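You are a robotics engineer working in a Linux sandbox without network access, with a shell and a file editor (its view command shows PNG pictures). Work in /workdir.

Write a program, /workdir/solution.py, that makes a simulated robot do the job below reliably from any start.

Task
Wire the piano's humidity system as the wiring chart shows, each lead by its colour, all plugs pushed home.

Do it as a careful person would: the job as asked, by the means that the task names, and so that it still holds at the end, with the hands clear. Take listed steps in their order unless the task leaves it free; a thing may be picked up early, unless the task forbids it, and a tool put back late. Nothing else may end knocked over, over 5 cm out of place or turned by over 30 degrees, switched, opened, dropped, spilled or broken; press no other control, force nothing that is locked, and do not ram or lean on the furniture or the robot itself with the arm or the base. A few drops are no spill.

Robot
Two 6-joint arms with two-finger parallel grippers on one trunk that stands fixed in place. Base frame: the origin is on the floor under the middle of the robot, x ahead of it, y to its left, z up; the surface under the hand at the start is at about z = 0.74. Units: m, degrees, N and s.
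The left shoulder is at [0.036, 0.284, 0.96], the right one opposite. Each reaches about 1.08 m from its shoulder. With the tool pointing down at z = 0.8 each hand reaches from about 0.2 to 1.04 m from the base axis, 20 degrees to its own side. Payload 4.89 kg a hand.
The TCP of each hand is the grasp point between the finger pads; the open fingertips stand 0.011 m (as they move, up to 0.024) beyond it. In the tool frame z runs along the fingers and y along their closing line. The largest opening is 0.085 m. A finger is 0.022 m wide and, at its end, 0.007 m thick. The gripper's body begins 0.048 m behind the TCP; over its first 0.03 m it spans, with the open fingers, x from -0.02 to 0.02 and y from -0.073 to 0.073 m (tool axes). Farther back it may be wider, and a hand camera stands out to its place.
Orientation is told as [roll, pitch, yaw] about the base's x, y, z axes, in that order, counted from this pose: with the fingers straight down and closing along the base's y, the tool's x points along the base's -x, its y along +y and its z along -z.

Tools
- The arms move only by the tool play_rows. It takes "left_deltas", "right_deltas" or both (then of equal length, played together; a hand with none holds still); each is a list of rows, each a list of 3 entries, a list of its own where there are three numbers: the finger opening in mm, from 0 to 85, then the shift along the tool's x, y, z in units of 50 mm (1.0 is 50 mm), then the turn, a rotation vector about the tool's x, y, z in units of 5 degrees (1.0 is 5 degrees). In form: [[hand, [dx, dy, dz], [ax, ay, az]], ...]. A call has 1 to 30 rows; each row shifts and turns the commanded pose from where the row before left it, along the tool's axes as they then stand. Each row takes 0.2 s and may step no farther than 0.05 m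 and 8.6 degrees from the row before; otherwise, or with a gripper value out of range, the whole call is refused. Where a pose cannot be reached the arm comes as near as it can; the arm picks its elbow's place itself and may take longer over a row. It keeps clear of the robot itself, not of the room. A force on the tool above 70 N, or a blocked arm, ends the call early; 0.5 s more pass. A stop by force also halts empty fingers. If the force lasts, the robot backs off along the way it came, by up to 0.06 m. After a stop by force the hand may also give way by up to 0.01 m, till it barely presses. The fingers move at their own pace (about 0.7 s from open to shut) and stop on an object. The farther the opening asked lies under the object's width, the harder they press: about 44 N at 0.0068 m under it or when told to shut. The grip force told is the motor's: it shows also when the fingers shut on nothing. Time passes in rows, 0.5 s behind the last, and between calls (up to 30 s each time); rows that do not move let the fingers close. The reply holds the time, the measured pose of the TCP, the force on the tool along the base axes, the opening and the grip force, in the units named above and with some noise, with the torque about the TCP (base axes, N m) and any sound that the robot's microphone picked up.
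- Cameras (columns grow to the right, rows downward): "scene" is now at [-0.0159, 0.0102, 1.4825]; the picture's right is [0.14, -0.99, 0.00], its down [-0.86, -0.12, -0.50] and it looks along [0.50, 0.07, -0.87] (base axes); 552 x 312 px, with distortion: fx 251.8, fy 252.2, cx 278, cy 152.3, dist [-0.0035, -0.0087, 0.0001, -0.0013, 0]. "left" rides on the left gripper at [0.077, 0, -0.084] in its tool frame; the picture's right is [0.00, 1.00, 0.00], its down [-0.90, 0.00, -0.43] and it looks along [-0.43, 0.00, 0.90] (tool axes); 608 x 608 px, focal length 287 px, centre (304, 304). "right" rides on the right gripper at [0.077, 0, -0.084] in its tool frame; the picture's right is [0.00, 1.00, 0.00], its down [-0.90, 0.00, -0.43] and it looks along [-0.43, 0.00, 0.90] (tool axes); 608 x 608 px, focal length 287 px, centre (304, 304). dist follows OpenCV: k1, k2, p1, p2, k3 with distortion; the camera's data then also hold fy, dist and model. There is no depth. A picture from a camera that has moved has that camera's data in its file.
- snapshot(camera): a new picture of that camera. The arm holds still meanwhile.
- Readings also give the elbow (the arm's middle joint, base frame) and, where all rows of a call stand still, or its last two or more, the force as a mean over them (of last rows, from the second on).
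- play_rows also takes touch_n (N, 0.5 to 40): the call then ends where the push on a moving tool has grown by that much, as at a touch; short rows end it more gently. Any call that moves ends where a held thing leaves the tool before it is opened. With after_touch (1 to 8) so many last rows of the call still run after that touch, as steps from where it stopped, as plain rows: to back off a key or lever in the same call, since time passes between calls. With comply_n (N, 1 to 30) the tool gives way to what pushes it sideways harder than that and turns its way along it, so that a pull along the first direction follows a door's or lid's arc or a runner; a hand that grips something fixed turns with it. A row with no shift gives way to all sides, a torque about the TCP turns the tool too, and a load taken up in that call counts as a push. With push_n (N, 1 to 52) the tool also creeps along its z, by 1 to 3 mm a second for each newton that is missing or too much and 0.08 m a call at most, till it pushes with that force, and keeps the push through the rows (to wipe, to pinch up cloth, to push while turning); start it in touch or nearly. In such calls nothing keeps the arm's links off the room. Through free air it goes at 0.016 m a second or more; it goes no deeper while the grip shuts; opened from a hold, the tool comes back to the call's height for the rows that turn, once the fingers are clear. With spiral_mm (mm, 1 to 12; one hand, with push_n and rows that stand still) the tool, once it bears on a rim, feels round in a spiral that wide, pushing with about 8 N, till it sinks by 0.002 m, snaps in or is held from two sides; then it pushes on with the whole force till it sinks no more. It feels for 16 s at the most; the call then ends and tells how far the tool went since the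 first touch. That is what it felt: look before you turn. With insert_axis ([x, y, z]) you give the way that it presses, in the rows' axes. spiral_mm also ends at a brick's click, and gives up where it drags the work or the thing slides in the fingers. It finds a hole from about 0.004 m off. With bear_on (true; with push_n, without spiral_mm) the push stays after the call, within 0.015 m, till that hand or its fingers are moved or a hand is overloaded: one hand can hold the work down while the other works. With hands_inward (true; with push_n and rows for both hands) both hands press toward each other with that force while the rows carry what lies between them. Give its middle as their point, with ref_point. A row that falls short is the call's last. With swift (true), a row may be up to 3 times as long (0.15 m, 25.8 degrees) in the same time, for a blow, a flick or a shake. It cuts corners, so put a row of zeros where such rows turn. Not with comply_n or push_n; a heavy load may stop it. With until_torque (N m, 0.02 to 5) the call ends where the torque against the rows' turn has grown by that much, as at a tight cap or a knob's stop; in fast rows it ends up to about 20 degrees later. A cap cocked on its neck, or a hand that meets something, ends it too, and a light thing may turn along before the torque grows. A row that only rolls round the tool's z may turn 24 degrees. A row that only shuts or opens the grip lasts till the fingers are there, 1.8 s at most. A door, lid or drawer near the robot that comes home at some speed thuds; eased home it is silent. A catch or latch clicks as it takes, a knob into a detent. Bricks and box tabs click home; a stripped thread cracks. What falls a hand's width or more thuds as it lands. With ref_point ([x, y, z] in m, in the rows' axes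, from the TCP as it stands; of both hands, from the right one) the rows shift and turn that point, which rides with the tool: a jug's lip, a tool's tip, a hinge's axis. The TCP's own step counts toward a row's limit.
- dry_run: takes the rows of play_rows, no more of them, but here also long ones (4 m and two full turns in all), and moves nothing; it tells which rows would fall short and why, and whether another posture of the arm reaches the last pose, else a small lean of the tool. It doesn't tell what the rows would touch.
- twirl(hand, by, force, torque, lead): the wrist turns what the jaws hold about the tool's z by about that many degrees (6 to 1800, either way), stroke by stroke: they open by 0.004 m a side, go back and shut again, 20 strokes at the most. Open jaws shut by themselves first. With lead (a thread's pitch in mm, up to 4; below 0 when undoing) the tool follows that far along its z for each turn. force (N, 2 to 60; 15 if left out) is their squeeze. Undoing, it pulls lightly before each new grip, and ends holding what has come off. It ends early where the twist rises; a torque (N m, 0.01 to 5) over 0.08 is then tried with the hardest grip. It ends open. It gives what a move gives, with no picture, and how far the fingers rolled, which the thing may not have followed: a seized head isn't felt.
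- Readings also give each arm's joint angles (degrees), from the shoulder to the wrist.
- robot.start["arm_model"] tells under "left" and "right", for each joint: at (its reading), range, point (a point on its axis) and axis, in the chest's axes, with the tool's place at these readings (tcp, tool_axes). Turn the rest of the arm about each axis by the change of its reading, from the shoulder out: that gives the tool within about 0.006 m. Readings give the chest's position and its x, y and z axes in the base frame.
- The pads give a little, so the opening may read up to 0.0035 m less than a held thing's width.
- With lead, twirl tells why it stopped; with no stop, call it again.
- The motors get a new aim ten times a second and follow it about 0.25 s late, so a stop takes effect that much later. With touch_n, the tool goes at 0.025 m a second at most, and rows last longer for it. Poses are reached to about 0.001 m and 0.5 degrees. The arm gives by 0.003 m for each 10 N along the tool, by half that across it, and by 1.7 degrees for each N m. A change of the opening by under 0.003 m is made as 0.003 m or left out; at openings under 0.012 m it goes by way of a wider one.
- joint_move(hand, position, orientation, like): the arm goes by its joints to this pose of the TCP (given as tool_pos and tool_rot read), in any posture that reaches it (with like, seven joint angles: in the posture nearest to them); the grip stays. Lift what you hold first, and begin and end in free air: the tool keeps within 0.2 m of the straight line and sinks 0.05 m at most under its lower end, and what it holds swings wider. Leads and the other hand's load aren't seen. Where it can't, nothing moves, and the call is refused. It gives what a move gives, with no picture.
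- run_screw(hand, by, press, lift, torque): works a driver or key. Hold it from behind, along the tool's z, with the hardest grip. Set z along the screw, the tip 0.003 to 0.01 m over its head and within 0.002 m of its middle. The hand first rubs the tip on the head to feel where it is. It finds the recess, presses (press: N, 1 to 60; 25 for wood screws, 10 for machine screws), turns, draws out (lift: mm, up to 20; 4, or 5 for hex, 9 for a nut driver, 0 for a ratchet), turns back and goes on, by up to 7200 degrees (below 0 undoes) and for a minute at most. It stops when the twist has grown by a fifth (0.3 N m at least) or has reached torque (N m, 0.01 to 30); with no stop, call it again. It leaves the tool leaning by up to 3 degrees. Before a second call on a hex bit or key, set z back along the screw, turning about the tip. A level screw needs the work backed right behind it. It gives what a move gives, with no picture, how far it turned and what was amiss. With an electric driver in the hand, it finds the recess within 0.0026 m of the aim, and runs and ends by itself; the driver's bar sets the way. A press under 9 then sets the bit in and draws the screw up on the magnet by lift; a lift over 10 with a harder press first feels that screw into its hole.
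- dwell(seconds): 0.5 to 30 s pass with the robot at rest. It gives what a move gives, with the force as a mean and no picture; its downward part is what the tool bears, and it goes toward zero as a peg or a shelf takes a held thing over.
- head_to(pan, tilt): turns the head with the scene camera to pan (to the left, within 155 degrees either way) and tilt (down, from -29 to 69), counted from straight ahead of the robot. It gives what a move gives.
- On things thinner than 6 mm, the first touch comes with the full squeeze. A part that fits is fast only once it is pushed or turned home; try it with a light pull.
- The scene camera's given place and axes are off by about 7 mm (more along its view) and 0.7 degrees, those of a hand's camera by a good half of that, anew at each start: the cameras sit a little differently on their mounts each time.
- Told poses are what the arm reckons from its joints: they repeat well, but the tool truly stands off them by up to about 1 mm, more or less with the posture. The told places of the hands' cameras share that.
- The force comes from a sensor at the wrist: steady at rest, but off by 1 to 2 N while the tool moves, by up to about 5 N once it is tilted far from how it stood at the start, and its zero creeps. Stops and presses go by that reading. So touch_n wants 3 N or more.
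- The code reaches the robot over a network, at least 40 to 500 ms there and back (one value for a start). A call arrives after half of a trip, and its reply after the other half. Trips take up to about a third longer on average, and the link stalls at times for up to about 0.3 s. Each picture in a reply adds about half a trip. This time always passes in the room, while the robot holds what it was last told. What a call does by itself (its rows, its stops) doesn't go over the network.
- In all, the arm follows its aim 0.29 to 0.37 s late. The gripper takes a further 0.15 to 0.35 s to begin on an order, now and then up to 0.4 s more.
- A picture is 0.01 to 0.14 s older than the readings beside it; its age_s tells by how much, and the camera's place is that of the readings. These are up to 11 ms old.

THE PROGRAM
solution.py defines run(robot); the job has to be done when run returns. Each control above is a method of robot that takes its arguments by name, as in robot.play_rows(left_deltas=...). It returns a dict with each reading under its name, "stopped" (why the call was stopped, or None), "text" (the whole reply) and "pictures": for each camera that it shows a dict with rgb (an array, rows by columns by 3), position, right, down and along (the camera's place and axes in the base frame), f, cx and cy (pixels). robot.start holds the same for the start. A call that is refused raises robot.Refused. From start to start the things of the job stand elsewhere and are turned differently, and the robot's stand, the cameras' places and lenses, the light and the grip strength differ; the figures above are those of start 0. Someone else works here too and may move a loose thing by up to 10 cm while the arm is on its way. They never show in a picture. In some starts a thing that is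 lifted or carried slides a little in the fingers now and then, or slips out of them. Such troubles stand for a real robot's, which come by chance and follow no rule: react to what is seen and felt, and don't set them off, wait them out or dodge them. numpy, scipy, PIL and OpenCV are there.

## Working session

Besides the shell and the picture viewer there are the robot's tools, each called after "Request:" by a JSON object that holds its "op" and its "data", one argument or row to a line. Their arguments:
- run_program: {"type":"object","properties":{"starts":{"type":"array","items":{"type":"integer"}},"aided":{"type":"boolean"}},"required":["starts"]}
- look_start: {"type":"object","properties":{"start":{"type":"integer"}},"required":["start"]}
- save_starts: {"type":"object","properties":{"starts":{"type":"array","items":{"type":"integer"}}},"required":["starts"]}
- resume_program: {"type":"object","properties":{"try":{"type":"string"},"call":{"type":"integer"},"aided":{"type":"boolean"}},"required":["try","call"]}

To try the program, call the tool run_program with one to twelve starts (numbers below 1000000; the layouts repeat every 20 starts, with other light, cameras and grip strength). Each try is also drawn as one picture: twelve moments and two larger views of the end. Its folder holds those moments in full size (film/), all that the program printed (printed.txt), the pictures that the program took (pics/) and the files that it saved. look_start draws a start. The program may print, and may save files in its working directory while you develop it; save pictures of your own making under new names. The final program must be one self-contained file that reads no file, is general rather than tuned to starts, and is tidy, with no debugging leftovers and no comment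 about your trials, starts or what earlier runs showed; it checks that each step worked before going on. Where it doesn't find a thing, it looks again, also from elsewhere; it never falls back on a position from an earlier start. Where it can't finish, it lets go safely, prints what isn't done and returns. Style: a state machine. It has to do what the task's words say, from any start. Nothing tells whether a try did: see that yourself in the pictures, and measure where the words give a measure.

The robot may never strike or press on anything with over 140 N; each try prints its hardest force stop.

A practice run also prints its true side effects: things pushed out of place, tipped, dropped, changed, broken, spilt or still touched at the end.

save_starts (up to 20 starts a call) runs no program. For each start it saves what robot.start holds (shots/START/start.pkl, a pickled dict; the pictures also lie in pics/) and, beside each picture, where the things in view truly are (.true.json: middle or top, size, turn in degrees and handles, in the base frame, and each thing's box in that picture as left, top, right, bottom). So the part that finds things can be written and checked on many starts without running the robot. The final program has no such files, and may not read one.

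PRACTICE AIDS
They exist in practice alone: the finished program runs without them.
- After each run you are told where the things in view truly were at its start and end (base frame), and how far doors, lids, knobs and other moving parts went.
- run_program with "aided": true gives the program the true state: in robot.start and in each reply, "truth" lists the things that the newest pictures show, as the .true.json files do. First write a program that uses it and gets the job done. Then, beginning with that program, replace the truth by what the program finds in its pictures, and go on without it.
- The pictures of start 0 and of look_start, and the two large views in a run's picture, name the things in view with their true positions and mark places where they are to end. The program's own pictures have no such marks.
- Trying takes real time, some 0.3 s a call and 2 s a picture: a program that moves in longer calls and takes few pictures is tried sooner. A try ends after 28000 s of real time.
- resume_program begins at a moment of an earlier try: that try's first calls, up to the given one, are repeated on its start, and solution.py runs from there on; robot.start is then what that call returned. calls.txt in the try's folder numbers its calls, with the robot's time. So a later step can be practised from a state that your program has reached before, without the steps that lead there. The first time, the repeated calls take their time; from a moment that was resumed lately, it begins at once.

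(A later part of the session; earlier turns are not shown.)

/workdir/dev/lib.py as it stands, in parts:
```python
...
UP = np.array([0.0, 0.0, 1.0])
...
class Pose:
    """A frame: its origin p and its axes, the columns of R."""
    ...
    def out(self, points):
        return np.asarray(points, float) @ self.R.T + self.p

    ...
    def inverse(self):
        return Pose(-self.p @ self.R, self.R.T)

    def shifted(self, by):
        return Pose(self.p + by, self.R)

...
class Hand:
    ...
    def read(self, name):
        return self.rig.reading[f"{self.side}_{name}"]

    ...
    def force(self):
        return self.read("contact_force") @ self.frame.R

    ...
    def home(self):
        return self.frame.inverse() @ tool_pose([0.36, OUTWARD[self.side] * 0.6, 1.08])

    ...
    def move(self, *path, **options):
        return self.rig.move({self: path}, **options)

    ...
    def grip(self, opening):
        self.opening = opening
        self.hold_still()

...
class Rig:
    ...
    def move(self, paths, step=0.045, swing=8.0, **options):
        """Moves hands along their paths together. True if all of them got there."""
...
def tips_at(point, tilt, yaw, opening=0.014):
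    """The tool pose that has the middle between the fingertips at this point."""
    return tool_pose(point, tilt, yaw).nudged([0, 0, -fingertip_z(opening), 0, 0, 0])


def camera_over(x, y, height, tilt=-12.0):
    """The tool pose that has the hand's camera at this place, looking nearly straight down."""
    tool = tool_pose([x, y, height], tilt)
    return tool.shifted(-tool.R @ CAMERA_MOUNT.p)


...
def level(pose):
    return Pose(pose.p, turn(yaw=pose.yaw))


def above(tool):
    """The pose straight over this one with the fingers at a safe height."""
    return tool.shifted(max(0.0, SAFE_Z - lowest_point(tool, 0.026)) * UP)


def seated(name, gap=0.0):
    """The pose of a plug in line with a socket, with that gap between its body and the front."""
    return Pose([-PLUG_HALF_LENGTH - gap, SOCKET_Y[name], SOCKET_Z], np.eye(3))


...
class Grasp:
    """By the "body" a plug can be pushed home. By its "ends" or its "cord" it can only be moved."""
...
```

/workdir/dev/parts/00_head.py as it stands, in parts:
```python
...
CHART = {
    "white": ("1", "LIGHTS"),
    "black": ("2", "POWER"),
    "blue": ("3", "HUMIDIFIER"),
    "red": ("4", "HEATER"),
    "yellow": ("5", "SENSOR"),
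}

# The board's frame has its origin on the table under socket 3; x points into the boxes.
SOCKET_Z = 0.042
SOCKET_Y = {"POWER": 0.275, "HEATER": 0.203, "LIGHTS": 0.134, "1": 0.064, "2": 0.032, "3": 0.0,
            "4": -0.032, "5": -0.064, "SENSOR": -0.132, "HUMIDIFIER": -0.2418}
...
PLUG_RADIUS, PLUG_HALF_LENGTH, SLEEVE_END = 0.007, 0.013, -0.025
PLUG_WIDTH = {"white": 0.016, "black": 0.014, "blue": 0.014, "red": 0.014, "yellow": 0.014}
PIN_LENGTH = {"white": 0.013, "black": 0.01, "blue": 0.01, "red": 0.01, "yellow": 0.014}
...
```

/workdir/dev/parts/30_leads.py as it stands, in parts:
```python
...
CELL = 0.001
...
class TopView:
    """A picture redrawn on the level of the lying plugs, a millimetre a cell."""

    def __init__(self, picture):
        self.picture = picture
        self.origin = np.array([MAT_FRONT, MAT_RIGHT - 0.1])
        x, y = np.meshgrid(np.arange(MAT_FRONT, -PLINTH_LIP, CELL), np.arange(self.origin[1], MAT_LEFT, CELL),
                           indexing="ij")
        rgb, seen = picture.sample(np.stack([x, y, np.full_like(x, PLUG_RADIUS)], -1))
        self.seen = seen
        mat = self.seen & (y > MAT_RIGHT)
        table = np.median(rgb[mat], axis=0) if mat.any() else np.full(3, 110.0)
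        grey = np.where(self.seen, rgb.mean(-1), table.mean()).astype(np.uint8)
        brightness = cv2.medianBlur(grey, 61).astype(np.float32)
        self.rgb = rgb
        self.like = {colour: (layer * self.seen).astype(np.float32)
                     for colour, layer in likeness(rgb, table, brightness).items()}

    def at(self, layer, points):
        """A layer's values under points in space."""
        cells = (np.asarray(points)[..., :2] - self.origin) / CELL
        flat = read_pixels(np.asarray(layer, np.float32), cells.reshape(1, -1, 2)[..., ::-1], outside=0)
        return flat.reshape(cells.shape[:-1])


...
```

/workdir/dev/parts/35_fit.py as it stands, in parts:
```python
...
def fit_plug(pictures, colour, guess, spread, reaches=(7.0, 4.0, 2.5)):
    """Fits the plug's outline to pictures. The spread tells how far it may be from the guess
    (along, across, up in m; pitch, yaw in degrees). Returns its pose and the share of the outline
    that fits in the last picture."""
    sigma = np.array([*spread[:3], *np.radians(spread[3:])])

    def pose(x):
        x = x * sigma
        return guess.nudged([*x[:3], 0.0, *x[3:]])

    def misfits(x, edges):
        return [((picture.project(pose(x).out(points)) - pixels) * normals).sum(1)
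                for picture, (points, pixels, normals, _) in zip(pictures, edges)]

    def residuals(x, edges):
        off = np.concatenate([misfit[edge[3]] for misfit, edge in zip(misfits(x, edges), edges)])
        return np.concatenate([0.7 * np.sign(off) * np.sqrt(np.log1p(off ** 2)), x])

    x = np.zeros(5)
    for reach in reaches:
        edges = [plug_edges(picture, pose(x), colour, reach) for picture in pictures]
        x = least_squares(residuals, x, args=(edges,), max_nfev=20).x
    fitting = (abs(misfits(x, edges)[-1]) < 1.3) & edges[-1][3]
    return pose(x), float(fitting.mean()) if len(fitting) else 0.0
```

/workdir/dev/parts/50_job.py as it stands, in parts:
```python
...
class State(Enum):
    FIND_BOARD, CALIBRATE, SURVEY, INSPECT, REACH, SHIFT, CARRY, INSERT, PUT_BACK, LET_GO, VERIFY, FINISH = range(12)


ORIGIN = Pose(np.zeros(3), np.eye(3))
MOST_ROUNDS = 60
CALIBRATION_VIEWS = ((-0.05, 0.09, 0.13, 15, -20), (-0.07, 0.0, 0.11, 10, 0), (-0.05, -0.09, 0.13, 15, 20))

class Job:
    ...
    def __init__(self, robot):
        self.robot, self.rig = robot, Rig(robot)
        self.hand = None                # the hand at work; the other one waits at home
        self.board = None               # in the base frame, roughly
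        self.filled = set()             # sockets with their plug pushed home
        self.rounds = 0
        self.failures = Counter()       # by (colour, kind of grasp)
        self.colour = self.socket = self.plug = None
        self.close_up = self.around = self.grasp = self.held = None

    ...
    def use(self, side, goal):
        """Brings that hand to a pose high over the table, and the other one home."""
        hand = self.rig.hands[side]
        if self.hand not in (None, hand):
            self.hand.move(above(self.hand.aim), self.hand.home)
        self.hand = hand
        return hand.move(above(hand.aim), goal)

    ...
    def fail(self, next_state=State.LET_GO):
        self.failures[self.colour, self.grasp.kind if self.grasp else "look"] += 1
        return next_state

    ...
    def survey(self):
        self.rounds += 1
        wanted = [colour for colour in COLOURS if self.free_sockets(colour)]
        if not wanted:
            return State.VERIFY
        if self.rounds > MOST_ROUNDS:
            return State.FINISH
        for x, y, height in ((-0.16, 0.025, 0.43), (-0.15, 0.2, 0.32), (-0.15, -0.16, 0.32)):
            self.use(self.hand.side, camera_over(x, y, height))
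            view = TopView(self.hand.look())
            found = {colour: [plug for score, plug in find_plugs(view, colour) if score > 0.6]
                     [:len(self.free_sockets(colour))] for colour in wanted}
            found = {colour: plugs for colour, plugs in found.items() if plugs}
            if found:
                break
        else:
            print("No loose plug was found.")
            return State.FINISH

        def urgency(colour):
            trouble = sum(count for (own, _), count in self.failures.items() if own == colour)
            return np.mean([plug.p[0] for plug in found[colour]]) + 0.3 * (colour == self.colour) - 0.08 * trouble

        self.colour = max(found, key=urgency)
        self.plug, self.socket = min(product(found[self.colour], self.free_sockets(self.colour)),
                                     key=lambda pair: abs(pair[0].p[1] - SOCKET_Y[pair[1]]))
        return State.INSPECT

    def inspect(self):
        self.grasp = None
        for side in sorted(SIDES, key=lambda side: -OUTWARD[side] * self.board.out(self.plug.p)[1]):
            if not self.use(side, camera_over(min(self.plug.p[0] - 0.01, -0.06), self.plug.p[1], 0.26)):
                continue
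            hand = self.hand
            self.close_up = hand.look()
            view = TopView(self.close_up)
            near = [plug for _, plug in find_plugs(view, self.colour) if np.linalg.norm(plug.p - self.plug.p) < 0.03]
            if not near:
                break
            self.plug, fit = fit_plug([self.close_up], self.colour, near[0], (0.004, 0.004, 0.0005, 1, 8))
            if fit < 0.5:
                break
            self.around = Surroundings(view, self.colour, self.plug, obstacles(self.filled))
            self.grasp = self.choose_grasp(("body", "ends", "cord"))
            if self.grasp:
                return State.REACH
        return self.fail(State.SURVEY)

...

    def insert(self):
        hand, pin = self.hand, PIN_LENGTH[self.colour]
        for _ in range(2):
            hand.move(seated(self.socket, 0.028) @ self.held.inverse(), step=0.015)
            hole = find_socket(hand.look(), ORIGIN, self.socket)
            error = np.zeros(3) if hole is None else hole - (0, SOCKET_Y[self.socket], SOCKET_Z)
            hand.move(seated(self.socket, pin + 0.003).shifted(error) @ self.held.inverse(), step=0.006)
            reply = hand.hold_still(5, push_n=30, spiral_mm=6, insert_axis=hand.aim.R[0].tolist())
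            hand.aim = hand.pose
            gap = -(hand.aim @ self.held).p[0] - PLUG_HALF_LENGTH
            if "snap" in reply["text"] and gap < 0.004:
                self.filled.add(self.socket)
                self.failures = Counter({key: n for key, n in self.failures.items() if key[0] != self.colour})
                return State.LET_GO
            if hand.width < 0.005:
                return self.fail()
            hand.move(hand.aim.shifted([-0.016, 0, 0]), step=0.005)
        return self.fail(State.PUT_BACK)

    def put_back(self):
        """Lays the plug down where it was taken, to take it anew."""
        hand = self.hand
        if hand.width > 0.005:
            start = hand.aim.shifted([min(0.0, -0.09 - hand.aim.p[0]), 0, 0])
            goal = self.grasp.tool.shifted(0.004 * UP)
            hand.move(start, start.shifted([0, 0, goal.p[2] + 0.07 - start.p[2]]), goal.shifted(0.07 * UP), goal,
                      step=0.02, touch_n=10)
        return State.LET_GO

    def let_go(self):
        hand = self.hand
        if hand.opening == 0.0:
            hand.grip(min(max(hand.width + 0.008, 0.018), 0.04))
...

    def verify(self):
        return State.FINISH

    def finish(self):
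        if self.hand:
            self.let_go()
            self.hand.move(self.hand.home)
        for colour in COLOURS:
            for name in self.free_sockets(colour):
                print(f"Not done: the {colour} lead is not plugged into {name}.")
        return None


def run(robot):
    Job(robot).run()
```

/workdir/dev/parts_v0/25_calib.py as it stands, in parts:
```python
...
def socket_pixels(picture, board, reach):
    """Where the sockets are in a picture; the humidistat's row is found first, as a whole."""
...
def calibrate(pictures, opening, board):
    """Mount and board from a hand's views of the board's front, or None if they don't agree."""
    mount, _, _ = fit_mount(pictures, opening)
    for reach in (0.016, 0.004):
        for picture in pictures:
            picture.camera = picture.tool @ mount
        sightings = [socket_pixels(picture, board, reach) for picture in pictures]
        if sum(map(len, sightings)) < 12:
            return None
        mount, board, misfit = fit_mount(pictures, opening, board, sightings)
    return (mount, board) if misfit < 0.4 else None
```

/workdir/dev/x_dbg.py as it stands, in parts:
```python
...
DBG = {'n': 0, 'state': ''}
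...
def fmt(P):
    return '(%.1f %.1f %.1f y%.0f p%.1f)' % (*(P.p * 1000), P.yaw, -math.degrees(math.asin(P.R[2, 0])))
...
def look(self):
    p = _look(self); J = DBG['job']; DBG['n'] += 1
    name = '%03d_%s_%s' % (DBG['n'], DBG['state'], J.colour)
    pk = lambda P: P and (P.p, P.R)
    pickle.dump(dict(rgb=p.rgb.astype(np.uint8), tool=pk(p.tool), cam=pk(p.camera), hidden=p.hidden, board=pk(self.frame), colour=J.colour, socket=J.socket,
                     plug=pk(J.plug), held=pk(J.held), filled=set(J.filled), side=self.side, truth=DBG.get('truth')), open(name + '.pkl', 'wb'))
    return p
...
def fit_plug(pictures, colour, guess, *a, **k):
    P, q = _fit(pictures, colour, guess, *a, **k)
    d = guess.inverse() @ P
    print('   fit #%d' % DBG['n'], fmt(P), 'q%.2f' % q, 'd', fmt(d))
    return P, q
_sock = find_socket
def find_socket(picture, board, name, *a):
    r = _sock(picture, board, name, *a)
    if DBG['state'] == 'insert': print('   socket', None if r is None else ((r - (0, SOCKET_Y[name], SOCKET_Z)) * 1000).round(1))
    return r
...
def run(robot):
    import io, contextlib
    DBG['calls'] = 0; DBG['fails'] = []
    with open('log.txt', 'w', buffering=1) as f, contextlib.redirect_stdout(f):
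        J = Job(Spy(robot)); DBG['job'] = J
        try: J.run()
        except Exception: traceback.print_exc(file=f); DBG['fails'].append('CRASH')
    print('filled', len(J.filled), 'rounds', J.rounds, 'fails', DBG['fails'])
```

View /workdir/v/m.png

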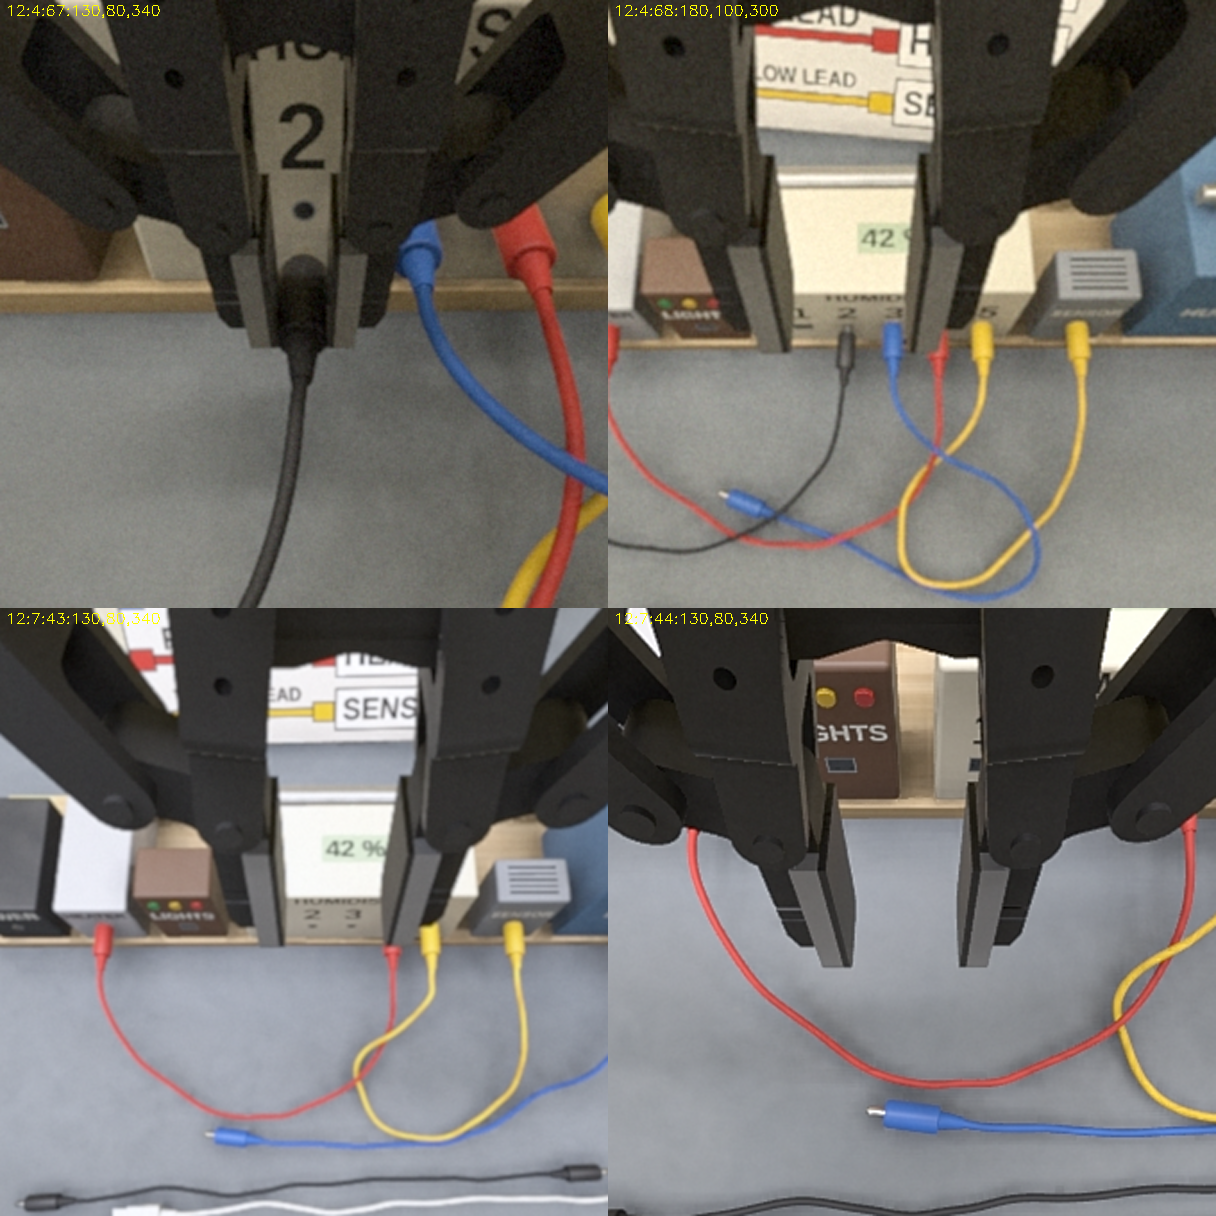

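```bash
cd /workdir; python - <<'EOF'
import re
def sub(f,a,b):
    s=open(f).read(); assert s.count(a)==1,(f,a,s.count(a)); open(f,'w').write(s.replace(a,b))
sub('dev/parts/25_calib.py','''    for reach in (0.016, 0.004):
        for picture in pictures:
            picture.camera = picture.tool @ mount
        sightings = [socket_pixels(picture, board, reach) for picture in pictures]
        if sum(map(len, sightings)) < 12:
''','''    for reach, fewest in ((0.016, 5), (0.016, 10), (0.004, 16)):
        for picture in pictures:
            picture.camera = picture.tool @ mount
        sightings = [socket_pixels(picture, board, reach) for picture in pictures]
        if sum(map(len, sightings)) < fewest:
''')
sub('dev/parts/35_fit.py','''and the share of the outline
    that fits in the last picture."""''','''and the share of the outline
    that fits, in the picture where that is least."""''')
sub('dev/parts/35_fit.py','''    fitting = (abs(misfits(x, edges)[-1]) < 1.3) & edges[-1][3]
    return pose(x), float(fitting.mean()) if len(fitting) else 0.0
''','''    fitting = [(abs(misfit) < 1.3) & edge[3] for misfit, edge in zip(misfits(x, edges), edges)]
    return pose(x), min(float(own.mean()) if len(own) else 0.0 for own in fitting)


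def plug_in_socket(pictures, name):
    """The pose of the plug that sticks in this socket, home or not; None if there is none."""
    plug, fit = max((fit_plug(pictures, COLOUR_OF[name], seated(name, gap), (0.003, 0.001, 0.001, 4, 3))
                     for gap in (0.0, 0.005, 0.01)), key=lambda result: result[1])
    return plug if fit > 0.5 else None
''')
sub('dev/parts/00_head.py','''    "yellow": ("5", "SENSOR"),
}
''','''    "yellow": ("5", "SENSOR"),
}
COLOUR_OF = {name: colour for colour, names in CHART.items() for name in names}
''')
sub('dev/parts/30_leads.py','''    def __init__(self, picture):
        self.picture = picture
''','''    def __init__(self, picture, filled):
''')
sub('dev/parts/30_leads.py','''        self.rgb = rgb
        self.like =''','''        self.rgb = rgb
        for name in filled:
            corners = seated(name).out(list(product((-0.024, 0.013), (-0.009, 0.009), (-0.005, 0.005))))
            cells = (self.behind(picture, corners)[:, :2] - self.origin) / CELL
            self.seen &= cv2.fillConvexPoly(np.ones(seen.shape, np.uint8),
                                            cv2.convexHull(cells[:, ::-1].round().astype(np.int32)), 0) > 0
        self.like =''')
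sub('dev/parts/30_leads.py','''    def at(self, layer, points):''','''    @staticmethod
    def behind(picture, points):
        """Where raised points show on this view's level."""
        rays = points - picture.camera.p
        return picture.camera.p + rays * (PLUG_RADIUS - picture.camera.p[2]) / rays[..., 2:]

    def at(self, layer, points):''')
J='dev/parts/50_job.py'
sub(J,'view = TopView(self.hand.look())','view = TopView(self.hand.look(), self.filled)')
sub(J,'view = TopView(self.close_up)','view = TopView(self.close_up, self.filled)')
sub(J,'''        self.rounds = 0
''','''        self.unchecked = []             # sockets that want a look
        self.rounds = 0
''')
sub(J,'''    FIND_BOARD, CALIBRATE, SURVEY, INSPECT, REACH, SHIFT, CARRY, INSERT, PUT_BACK, LET_GO, VERIFY, FINISH = range(12)
''','''    (FIND_BOARD, CALIBRATE, SURVEY, INSPECT, REACH, SHIFT, CARRY, INSERT, PUSH, PUT_BACK, LET_GO, VERIFY, RETAKE,
     FINISH) = range(14)
''')
sub(J,'''        if not wanted:
            return State.VERIFY
        if self.rounds > MOST_ROUNDS:
            return State.FINISH
''','''        if self.rounds > MOST_ROUNDS:
            return State.FINISH
        if not wanted:
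            self.unchecked = list(SOCKET_Y)
        if self.unchecked:
            return State.VERIFY
''')
sub(J,'''            return np.mean([plug.p[0] for plug in found[colour]]) + 0.3 * (colour == self.colour) - 0.08 * trouble
''','''            return max(plug.p[0] for plug in found[colour]) + 0.3 * (colour == self.colour) - 0.08 * trouble
''')
s=open(J).read()
a=s.index('    def insert(self):'); b=s.index('    def put_back(self):')
s=s[:a]+'''    def insert(self):
        """Brings the pin to the mouth of its socket."""
        hand = self.hand
        hand.move(seated(self.socket, 0.028) @ self.held.inverse(), step=0.015)
        hole = find_socket(hand.look(), ORIGIN, self.socket)
        error = np.zeros(3) if hole is None else hole - (0, SOCKET_Y[self.socket], SOCKET_Z)
        hand.move(seated(self.socket, PIN_LENGTH[self.colour] + 0.002).shifted(error) @ self.held.inverse(), step=0.006)
        return State.PUSH

    def push(self):
        hand = self.hand
        for k in range(22):
            hand.move(hand.aim.shifted([0.0012, 0, 0]))
            gap = -(hand.pose @ self.held).p[0] - PLUG_HALF_LENGTH
            snap = "snap" in self.rig.reading["text"]
            print('%.1f:%s%s' % (gap * 1000, hand.force.round().astype(int).tolist(), '*' * snap), end=' ')
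            if snap:
                print()
                self.filled.add(self.socket)
                self.failures = Counter({key: n for key, n in self.failures.items() if key[0] != self.colour})
                return State.LET_GO
            if hand.force[0] < -38 or gap < -0.005:
                break
        print()
        hand.move(hand.aim.shifted([-0.003, 0, 0]))
        if gap > PIN_LENGTH[self.colour] - 0.003:
            hand.move(hand.aim.shifted([-0.016, 0, 0]), step=0.005)
            return self.fail(State.PUT_BACK)
        self.unchecked = [self.socket]
        return self.fail()

'''+s[b:]
a=s.index('    def verify(self):'); b=s.index('    def finish(self):')
s=s[:a]+'''    def verify(self):
        """Looks at sockets from above, each from two places, and measures how far the plugs stand out."""
        pictures, whole_board = {}, len(self.unchecked) == len(SOCKET_Y)
        while self.unchecked:
            name = self.unchecked.pop(0)
            places = sorted(CHECKING_PLACES, key=lambda y: abs(y - SOCKET_Y[name]))[:2]
            for y in sorted(set(places) - set(pictures), reverse=True):
                self.use("left" if self.board.out([0, y, 0])[1] > 0 else "right", camera_over(-0.03, y, 0.26))
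                pictures[y] = self.hand.look()
            plug = plug_in_socket([pictures[y] for y in places], name)
            self.filled.discard(name)
            if plug and plug.p[0] < seated(name, 0.0015).p[0]:
                self.colour, self.socket, self.plug = COLOUR_OF[name], name, plug
                return State.RETAKE
            if plug:
                self.filled.add(name)
        return State.FINISH if whole_board and len(self.filled) == len(SOCKET_Y) else State.SURVEY

    def retake(self):
        """Takes hold of a plug that sticks in its socket but is not home."""
        plug = Pose([self.plug.p[0], SOCKET_Y[self.socket], self.plug.p[2]], np.eye(3))
        self.grasp = Grasp("body", plug @ tips_at([-0.004, 0, -0.005], 14, 0), 0.024, 0.0)
        self.hand.opening = self.grasp.opening
        self.use("left" if self.board.out(plug.p)[1] > 0 else "right", above(self.grasp.tool))
        hand = self.hand
        hand.grip(self.grasp.opening)
        hand.move(self.grasp.tool.shifted(0.02 * UP))
        hand.move(self.grasp.tool, step=0.004, touch_n=6)
        hand.grip(0.0)
        if abs(hand.width - PLUG_WIDTH[self.colour]) > 0.0015:
            return self.fail()
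        self.held = hand.aim.inverse() @ plug
        hand.move(hand.aim.shifted((SOCKET_Z - plug.p[2]) * UP))
        return State.PUSH

'''+s[b:]
s=s.replace('''MOST_ROUNDS = 60
''','''MOST_ROUNDS = 32
CHECKING_PLACES = (0.27, 0.17, 0.07, -0.04, -0.14, -0.24)
''')
open(J,'w').write(s)
EOF
python - <<'EOF'
f='/workdir/dev/x_dbg.py'; s=open(f).read()
s=s.replace("    print('   fit #%d' % DBG['n'], fmt(P), 'q%.2f' % q, 'd', fmt(d))\n    return P, q","    if DBG['state'] != 'verify': print('   fit #%d' % DBG['n'], fmt(P), 'q%.2f' % q, 'd', fmt(d))\n    else: DBG.setdefault('q', []).append(round(q, 2))\n    return P, q\n_pis = plug_in_socket\ndef plug_in_socket(pictures, name):\n    DBG['q'] = []; P = _pis(pictures, name); print('   check', name, P and fmt(seated(name).inverse() @ P), DBG['q']); return P")
s=s.replace("'fails', DBG['fails'])","'fails', dict(Counter(DBG['fails'])))")
open(f,'w').write(s)
EOF
dev/build.sh dev/x_dbg.py; python -c "import solution"
```

```text
(no output)
```

Request:
{"op": "run_program", "data": {
  "starts": [0,1,4,6,14,16],
  "aided": true
}}

```text
start 0: the program ran to its end; ended at 540 s after 358 calls; force stops 0; side effects: none; picture: runs/013_start0/film.png
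truly, at the start (base frame, m): black lead middle [0.455, 0.086, 0.744]; black plug middle [0.401, 0.293, 0.747], turned 13.0 degrees; black plug middle [0.497, -0.122, 0.747], turned -177.0 degrees; red lead middle [0.42, -0.038, 0.743]; red plug middle [0.414, 0.176, 0.747], turned 1.0 degrees; red plug middle [0.425, -0.252, 0.747], turned -178.0 degrees; white lead middle [0.288, 0.006, 0.743]; white plug middle [0.292, 0.221, 0.747], turned -1.0 degrees; white plug middle [0.284, -0.21, 0.747], turned 179.0 degrees; yellow lead middle [0.466, -0.039, 0.743]; yellow plug middle [0.48, 0.17, 0.747], turned 14.0 degrees; yellow plug middle [0.462, -0.247, 0.747], turned -162.0 degrees; blue lead middle [0.376, -0.055, 0.743]; blue plug middle [0.37, 0.159, 0.747], turned 2.0 degrees; blue plug middle [0.382, -0.268, 0.747], turned -178.0 degrees; felt buffer middle [0.612, 0.35, 0.749], turned -90.0 degrees
truly, at the end (base frame, m): black lead middle [0.442, 0.078, 0.765]; black plug middle [0.52, 0.229, 0.782], turned -87.0 degrees; black plug middle [0.52, -0.013, 0.782], turned -89.0 degrees; red lead middle [0.423, 0.041, 0.76]; red plug middle [0.52, 0.158, 0.782], turned -90.0 degrees; red plug middle [0.521, -0.077, 0.782], turned -90.0 degrees; white lead middle [0.409, 0.058, 0.761]; white plug middle [0.521, 0.089, 0.782], turned -90.0 degrees; white plug middle [0.522, 0.019, 0.781], turned -90.0 degrees; yellow lead middle [0.43, -0.102, 0.761]; yellow plug middle [0.523, -0.109, 0.782], turned -91.0 degrees; yellow plug middle [0.522, -0.177, 0.782], turned -90.0 degrees; blue lead middle [0.425, -0.167, 0.761]; blue plug middle [0.52, -0.045, 0.782], turned -89.0 degrees; blue plug middle [0.52, -0.287, 0.782], turned -90.0 degrees; polish bottle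 middle [0.325, -0.57, 0.799], turned -90.0 degrees
filled 10 rounds 12 fails {}

start 1: the program ran to its end; ended at 616 s after 351 calls; force stops 0; side effects: none; picture: runs/013_start1/film.png
truly, at the start (base frame, m): black lead middle [0.4, 0.102, 0.744]; black plug middle [0.394, 0.313, 0.747], turned -11.0 degrees; black plug middle [0.422, -0.109, 0.747], turned -180.0 degrees; red lead middle [0.51, 0.174, 0.743]; red plug middle [0.491, 0.387, 0.747], turned 5.0 degrees; red plug middle [0.531, -0.038, 0.747], turned -175.0 degrees; white lead middle [0.404, 0.034, 0.743]; white plug middle [0.415, 0.249, 0.747], turned -1.0 degrees; white plug middle [0.393, -0.181, 0.747], turned 177.0 degrees; yellow lead middle [0.566, 0.177, 0.743]; yellow plug middle [0.562, 0.393, 0.747], turned 1.0 degrees; yellow plug middle [0.571, -0.039, 0.747], turned -179.0 degrees; blue lead middle [0.503, 0.059, 0.743]; blue plug middle [0.489, 0.273, 0.747], turned 4.0 degrees; blue plug middle [0.517, -0.154, 0.747], turned -176.0 degrees; pedal box cover middle [0.532, 0.545, 0.768], turned 0.0 degrees
truly, at the end (base frame, m): black lead middle [0.524, 0.258, 0.761]; black plug middle [0.62, 0.137, 0.782], turned -89.0 degrees; red lead middle [0.524, 0.187, 0.758]; red plug middle [0.62, 0.073, 0.782], turned -90.0 degrees; white lead middle [0.509, 0.208, 0.761]; white plug middle [0.622, 0.239, 0.781], turned -90.0 degrees; white plug middle [0.621, 0.169, 0.782], turned -90.0 degrees; yellow lead middle [0.518, 0.037, 0.759]; yellow plug middle [0.622, 0.041, 0.782], turned -91.0 degrees; yellow plug middle [0.622, -0.027, 0.782], turned -90.0 degrees; blue lead middle [0.523, -0.017, 0.762]; blue plug middle [0.62, 0.105, 0.781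], turned -90.0 degrees; blue plug middle [0.62, -0.137, 0.781], turned -90.0 degrees; key brush middle [0.425, -0.585, 0.77], turned -70.0 degrees; brass paste tin middle [0.425, -0.495, 0.761], turned -90.0 degrees; polish bottle middle [0.425, -0.42, 0.799], turned -90.0 degrees
filled 10 rounds 12 fails {}

start 4: the program ran to its end; ended at 849 s after 413 calls; force stops 0; side effects: none; picture: runs/013_start4/film.png
truly, at the start (base frame, m): black lead middle [0.379, -0.008, 0.743]; black plug middle [0.382, 0.206, 0.747], turned -1.0 degrees; black plug middle [0.374, -0.222, 0.747], turned 179.0 degrees; red lead middle [0.492, -0.05, 0.745]; red plug middle [0.493, 0.158, 0.747], turned 17.0 degrees; red plug middle [0.47, -0.26, 0.747], turned -176.0 degrees; white lead middle [0.368, -0.097, 0.743]; white plug middle [0.372, 0.118, 0.747], turned -2.0 degrees; white plug middle [0.364, -0.313, 0.747], turned 179.0 degrees; yellow lead middle [0.509, 0.063, 0.743]; yellow plug middle [0.5, 0.279, 0.747], turned 2.0 degrees; yellow plug middle [0.526, -0.152, 0.747], turned -173.0 degrees; blue lead middle [0.481, -0.033, 0.743]; blue plug middle [0.434, 0.175, 0.747], turned 3.0 degrees; blue plug middle [0.533, -0.24, 0.747], turned -167.0 degrees; felt buffer middle [0.662, 0.35, 0.749], turned -90.0 degrees
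truly, at the end (base frame, m): black lead middle [0.474, 0.108, 0.762]; black plug middle [0.57, 0.23, 0.782], turned -90.0 degrees; black plug middle [0.57, -0.013, 0.782], turned -90.0 degrees; red lead middle [0.474, 0.032, 0.762]; red plug middle [0.57, 0.158, 0.782], turned -90.0 degrees; red plug middle [0.57, -0.077, 0.782], turned -90.0 degrees; white lead middle [0.459, 0.059, 0.761]; white plug middle [0.572, 0.089, 0.782], turned -90.0 degrees; white plug middle [0.571, 0.019, 0.781], turned -90.0 degrees; yellow lead middle [0.474, -0.106, 0.761]; yellow plug middle [0.572, -0.109, 0.782], turned -90.0 degrees; yellow plug middle [0.572, -0.177, 0.782], turned -90.0 degrees; blue lead middle [0.475, -0.16, 0.764]; blue plug middle [0.57, -0.045, 0.781], turned -91.0 degrees; blue plug middle [0.57, -0.287, 0.782], turned -90.0 degrees; polish bottle middle [0.375, -0.57, 0.799], turned -90.0 degrees
filled 10 rounds 16 fails {'reach:yellow:body': 2, 'reach:yellow:ends': 1, 'carry:white:body': 1}

start 6: the program ran to its end; ended at 1096 s after 578 calls; force stops 0; side effects: none; picture: runs/013_start6/film.png
truly, at the start (base frame, m): black lead middle [0.469, 0.047, 0.743]; black plug middle [0.45, 0.26, 0.747], turned 6.0 degrees; black plug middle [0.484, -0.166, 0.747], turned -175.0 degrees; red lead middle [0.498, -0.085, 0.743]; red plug middle [0.497, 0.129, 0.747], turned 1.0 degrees; red plug middle [0.493, -0.299, 0.747], turned 178.0 degrees; white lead middle [0.29, -0.048, 0.743]; white plug middle [0.283, 0.167, 0.747], turned 2.0 degrees; white plug middle [0.296, -0.264, 0.747], turned -178.0 degrees; yellow lead middle [0.473, -0.076, 0.745]; yellow plug middle [0.515, 0.135, 0.747], turned -16.0 degrees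; yellow plug middle [0.463, -0.291, 0.747], turned -180.0 degrees; blue lead middle [0.364, 0.033, 0.743]; blue plug middle [0.356, 0.247, 0.747], turned 2.0 degrees; blue plug middle [0.372, -0.181, 0.747], turned -178.0 degrees; felt buffer middle [0.612, 0.35, 0.749], turned -90.0 degrees
truly, at the end (base frame, m): black lead middle [0.425, 0.106, 0.761]; black plug middle [0.52, 0.23, 0.782], turned -90.0 degrees; black plug middle [0.52, -0.013, 0.782], turned -90.0 degrees; red lead middle [0.423, 0.04, 0.762]; red plug middle [0.52, 0.158, 0.782], turned 90.0 degrees; red plug middle [0.52, -0.077, 0.782], turned 90.0 degrees; white lead middle [0.327, 0.007, 0.743]; white plug middle [0.34, 0.222, 0.747], turned -7.0 degrees; white plug middle [0.301, -0.206, 0.747], turned 171.0 degrees; yellow lead middle [0.402, -0.045, 0.756]; yellow plug middle [0.383, 0.159, 0.747], turned -7.0 degrees; yellow plug middle [0.522, -0.177, 0.782], turned -91.0 degrees; blue lead middle [0.424, -0.166, 0.766]; blue plug middle [0.52, -0.045, 0.782], turned -90.0 degrees; blue plug middle [0.52, -0.287, 0.782], turned -90.0 degrees; polish bottle middle [0.325, -0.57, 0.799], turned -90.0 degrees
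filled 7 rounds 33 fails {'reach:yellow:ends': 3, 'shift:yellow:cord': 1, 'carry:white:body': 2}

start 14: the program ran to its end; ended at 817 s after 539 calls; force stops 0; side effects: none; picture: runs/013_start14/film.png
truly, at the start (base frame, m): black lead middle [0.462, 0.159, 0.744]; black plug middle [0.517, 0.364, 0.747], turned -18.0 degrees; black plug middle [0.441, -0.052, 0.747], turned -177.0 degrees; red lead middle [0.482, 0.134, 0.743]; red plug middle [0.447, 0.343, 0.747], turned 0.0 degrees; red plug middle [0.524, -0.074, 0.747], turned -175.0 degrees; white lead middle [0.398, 0.053, 0.743]; white plug middle [0.403, 0.268, 0.747], turned -2.0 degrees; white plug middle [0.392, -0.162, 0.747], turned 178.0 degrees; yellow lead middle [0.568, 0.036, 0.743]; yellow plug middle [0.546, 0.251, 0.747], turned 6.0 degrees; yellow plug middle [0.59, -0.179, 0.747], turned -174.0 degrees; blue lead middle [0.483, -0.036, 0.744]; blue plug middle [0.61, 0.116, 0.747], turned -63.0 degrees; blue plug middle [0.44, -0.239, 0.747], turned 174.0 degrees; felt buffer middle [0.712, 0.45, 0.749], turned -90.0 degrees
truly, at the end (base frame, m): black lead middle [0.47, 0.158, 0.744]; black plug middle [0.518, 0.366, 0.747], turned -14.0 degrees; black plug middle [0.44, -0.053, 0.747], turned 176.0 degrees; red lead middle [0.49, 0.154, 0.752]; red plug middle [0.62, 0.258, 0.782], turned -90.0 degrees; red plug middle [0.519, -0.026, 0.747], turned -142.0 degrees; white lead middle [0.398, 0.053, 0.743]; white plug middle [0.403, 0.268, 0.747], turned -2.0 degrees; white plug middle [0.392, -0.162, 0.747], turned 178.0 degrees; yellow lead middle [0.516, -0.019, 0.759]; yellow plug middle [0.622, -0.009, 0.782], turned -90.0 degrees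; yellow plug middle [0.622, -0.077, 0.782], turned -90.0 degrees; blue lead middle [0.524, -0.066, 0.761]; blue plug middle [0.621, 0.055, 0.782], turned -90.0 degrees; blue plug middle [0.62, -0.187, 0.781], turned -91.0 degrees; key brush middle [0.425, -0.635, 0.77], turned -70.0 degrees
filled 5 rounds 33 fails {'reach:yellow:ends': 2, 'reach:red:body': 2}

start 16: the program ran to its end; ended at 663 s after 377 calls; force stops 0; side effects: none; picture: runs/013_start16/film.png
truly, at the start (base frame, m): black lead middle [0.364, 0.038, 0.743]; black plug middle [0.395, 0.25, 0.747], turned -9.0 degrees; black plug middle [0.331, -0.173, 0.747], turned 171.0 degrees; red lead middle [0.459, 0.057, 0.743]; red plug middle [0.511, 0.264, 0.747], turned -14.0 degrees; red plug middle [0.411, -0.151, 0.747], turned 169.0 degrees; white lead middle [0.276, -0.101, 0.743]; white plug middle [0.277, 0.114, 0.747], turned 0.0 degrees; white plug middle [0.275, -0.317, 0.747], turned 180.0 degrees; yellow lead middle [0.497, -0.088, 0.743]; yellow plug middle [0.493, 0.128, 0.747], turned 1.0 degrees; yellow plug middle [0.501, -0.304, 0.747], turned -179.0 degrees; blue lead middle [0.393, -0.074, 0.743]; blue plug middle [0.369, 0.138, 0.747], turned 6.0 degrees; blue plug middle [0.417, -0.286, 0.747], turned -174.0 degrees; felt buffer middle [0.612, 0.35, 0.749], turned -90.0 degrees
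truly, at the end (base frame, m): black lead middle [0.424, 0.109, 0.762]; black plug middle [0.52, 0.23, 0.782], turned -90.0 degrees; black plug middle [0.52, -0.013, 0.782], turned -90.0 degrees; red lead middle [0.423, 0.039, 0.759]; red plug middle [0.52, 0.158, 0.782], turned -90.0 degrees; red plug middle [0.52, -0.077, 0.782], turned -90.0 degrees; white lead middle [0.409, 0.058, 0.761]; white plug middle [0.522, 0.089, 0.781], turned -90.0 degrees; white plug middle [0.522, 0.019, 0.782], turned -90.0 degrees; yellow lead middle [0.429, -0.106, 0.762]; yellow plug middle [0.523, -0.109, 0.782], turned -89.0 degrees; yellow plug middle [0.522, -0.177, 0.782], turned -90.0 degrees; blue lead middle [0.424, -0.166, 0.762]; blue plug middle [0.521, -0.045, 0.782], turned -90.0 degrees; blue plug middle [0.52, -0.287, 0.782], turned -91.0 degrees; polish bottle middle [0.325, -0.57, 0.799], turned -90.0 degrees
filled 10 rounds 13 fails {}
```

```bash
cd /workdir; grep -h -E '^[0-9.-]+:\[' runs/013_start{0,1,4}/log.txt | python -c "
import sys,re
for l in sys.stdin:
    t=re.findall(r'(-?[\d.]+):\[(-?\d+), (-?\d+), (-?\d+)\](\*?)',l)
    print(' '.join('%s:%s%s'%(a,b,s) for a,b,c,d,s in t[1:]), '| yz', max(abs(int(x[2])) for x in t), max(abs(int(x[3])) for x in t))
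" | head -30; grep -h check runs/013_start{0,4}/log.txt
```

```text
9.6:0 8.5:-1 7.7:-3 7.1:-5 6.6:-6 5.1:-8 4.7:-10 4.3:-12 4.1:-13 3.6:-15 | yz 3 2
 | yz 1 2
9.9:0 8.8:-2 7.7:-4 7.1:-5 6.7:-7 5.8:-8 5.5:-9 4.9:-11 4.2:-14 4.0:-15 | yz 4 3
 | yz 4 3
13.9:0 12.8:0 11.8:-2 10.6:-3 9.9:-4 9.1:-6 7.1:-2 6.4:-4 6.0:-6 5.3:-8 5.0:-9 4.6:-11 4.0:-14 | yz 1 2
 | yz 0 0
13.3:-1 12.0:0 11.2:-2 10.4:-2 9.7:-5 9.3:-5 8.4:-6 6.2:-4 5.9:-5 5.2:-8 4.8:-10 4.5:-11 4.1:-14 3.4:-16 | yz 2 2
 | yz 1 2
9.9:-1 8.8:-3 7.8:-4 7.4:-6 6.8:-8 5.9:-9 5.6:-11 5.3:-12 4.9:-14 | yz 2 3
 | yz 0 1
9.5:0 9.1:-1 7.8:-4 7.0:-5 6.6:-7 5.9:-8 5.4:-10 4.9:-12 4.4:-14 4.2:-15 | yz 2 2
 | yz 0 2
9.4:0 8.8:-2 7.4:-3 6.9:-4 6.5:-5 5.9:-8 4.6:-9 4.0:-11 3.4:-13 3.2:-15 | yz 2 3
 | yz 0 1
10.0:0 8.5:-2 8.0:-3 7.3:-4 6.6:-5 5.8:-7 5.5:-9 4.7:-11 4.1:-13 3.9:-14 | yz 2 2
 | yz 2 2
12.9:0 12.0:0 10.4:0 9.2:-2 9.1:-3 8.1:-5 6.0:-3 5.4:-5 5.1:-6 4.3:-9 3.9:-11 3.5:-12 3.3:-15 | yz 3 2
 | yz 2 1
13.1:1 11.6:0 10.5:0 9.8:-3 9.0:-4 8.1:-6 6.2:-3 5.7:-6 5.0:-8 4.8:-10 4.3:-12 3.9:-13 3.3:-16 | yz 4 4
 | yz 2 2
13.8:0 12.9:0 11.8:-1 11.2:-1 10.0:-3 9.1:-5 8.9:-6 7.1:-3 6.0:-4 5.6:-7 5.3:-8 4.7:-10 3.8:-13 3.6:-14 | yz 2 2
 | yz 1 1
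13.8:0 12.3:-1 11.7:-1 10.4:-3 9.7:-5 9.2:-6 6.4:-4 6.4:-5 5.6:-8 5.1:-10 4.4:-12 4.3:-13 3.9:-15 | yz 3 3
 | yz 3 2
10.1:-1 8.6:-3 8.3:-3 7.7:-5 6.3:-7 5.8:-9 5.7:-10 5.2:-12 4.7:-14 | yz 0 3
 | yz 0 2
9.9:-1 9.2:-2 8.4:-4 7.8:-5 6.6:-6 6.1:-8 5.8:-10 4.8:-12 4.7:-15 | yz 1 2
 | yz 1 1
9.1:0 8.7:-3 7.4:-4 6.6:-6 6.2:-8 5.0:-9 4.6:-11 4.3:-13 4.1:-14 3.4:-16 | yz 2 3
 | yz 1 1
   check POWER (2.0 -0.9 -0.1 y3 p0.2) [0.87, 0.73, 0.68]
   check HEATER (-0.3 0.1 -0.1 y-0 p-0.4) [1.0, 1.0, 0.53]
   check LIGHTS (-0.3 -0.1 -0.3 y-0 p0.5) [1.0, 1.0, 0.67]
   check 1 (0.5 0.0 -0.2 y0 p0.2) [1.0, 1.0, 1.0]
   check 2 (0.3 -0.1 -0.1 y0 p-0.9) [1.0, 1.0, 0.69]
   check 3 (-0.1 0.0 0.5 y0 p0.7) [1.0, 1.0, 0.55]
   check 4 (0.4 0.1 0.1 y-0 p-0.2) [1.0, 1.0, 0.52]
   check 5 (0.5 0.5 0.3 y-1 p0.7) [1.0, 1.0, 0.55]
   check SENSOR (0.1 0.2 -0.1 y-0 p-0.3) [1.0, 1.0, 0.52]
   check HUMIDIFIER (0.6 -0.2 -0.2 y0 p0.1) [1.0, 1.0, 0.59]
   check POWER (1.9 0.1 -0.2 y0 p0.7) [0.89, 0.89, 0.65]
   check HEATER (0.1 0.1 -0.2 y0 p0.5) [1.0, 1.0, 0.57]
   check LIGHTS (0.0 0.2 -0.3 y-0 p0.3) [0.85, 0.85, 0.49]
   check 1 (-0.4 0.2 -0.6 y0 p-0.0) [0.81, 0.81, 0.55]
   check 2 (-0.4 -0.2 -0.7 y0 p-0.9) [1.0, 1.0, 0.71]
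   check 3 (0.3 -0.0 -0.7 y-0 p-1.7) [1.0, 1.0, 0.59]
   check 4 (-0.2 -0.1 0.1 y0 p-0.2) [1.0, 1.0, 0.56]
   check 5 (0.0 0.1 -0.0 y-0 p-0.1) [1.0, 1.0, 0.49]
   check SENSOR (-0.4 -0.0 0.0 y-0 p-0.2) [1.0, 1.0, 0.56]
   check HUMIDIFIER (1.0 -0.2 -0.7 y-1 p0.1) [1.0, 0.66, 0.6]
```

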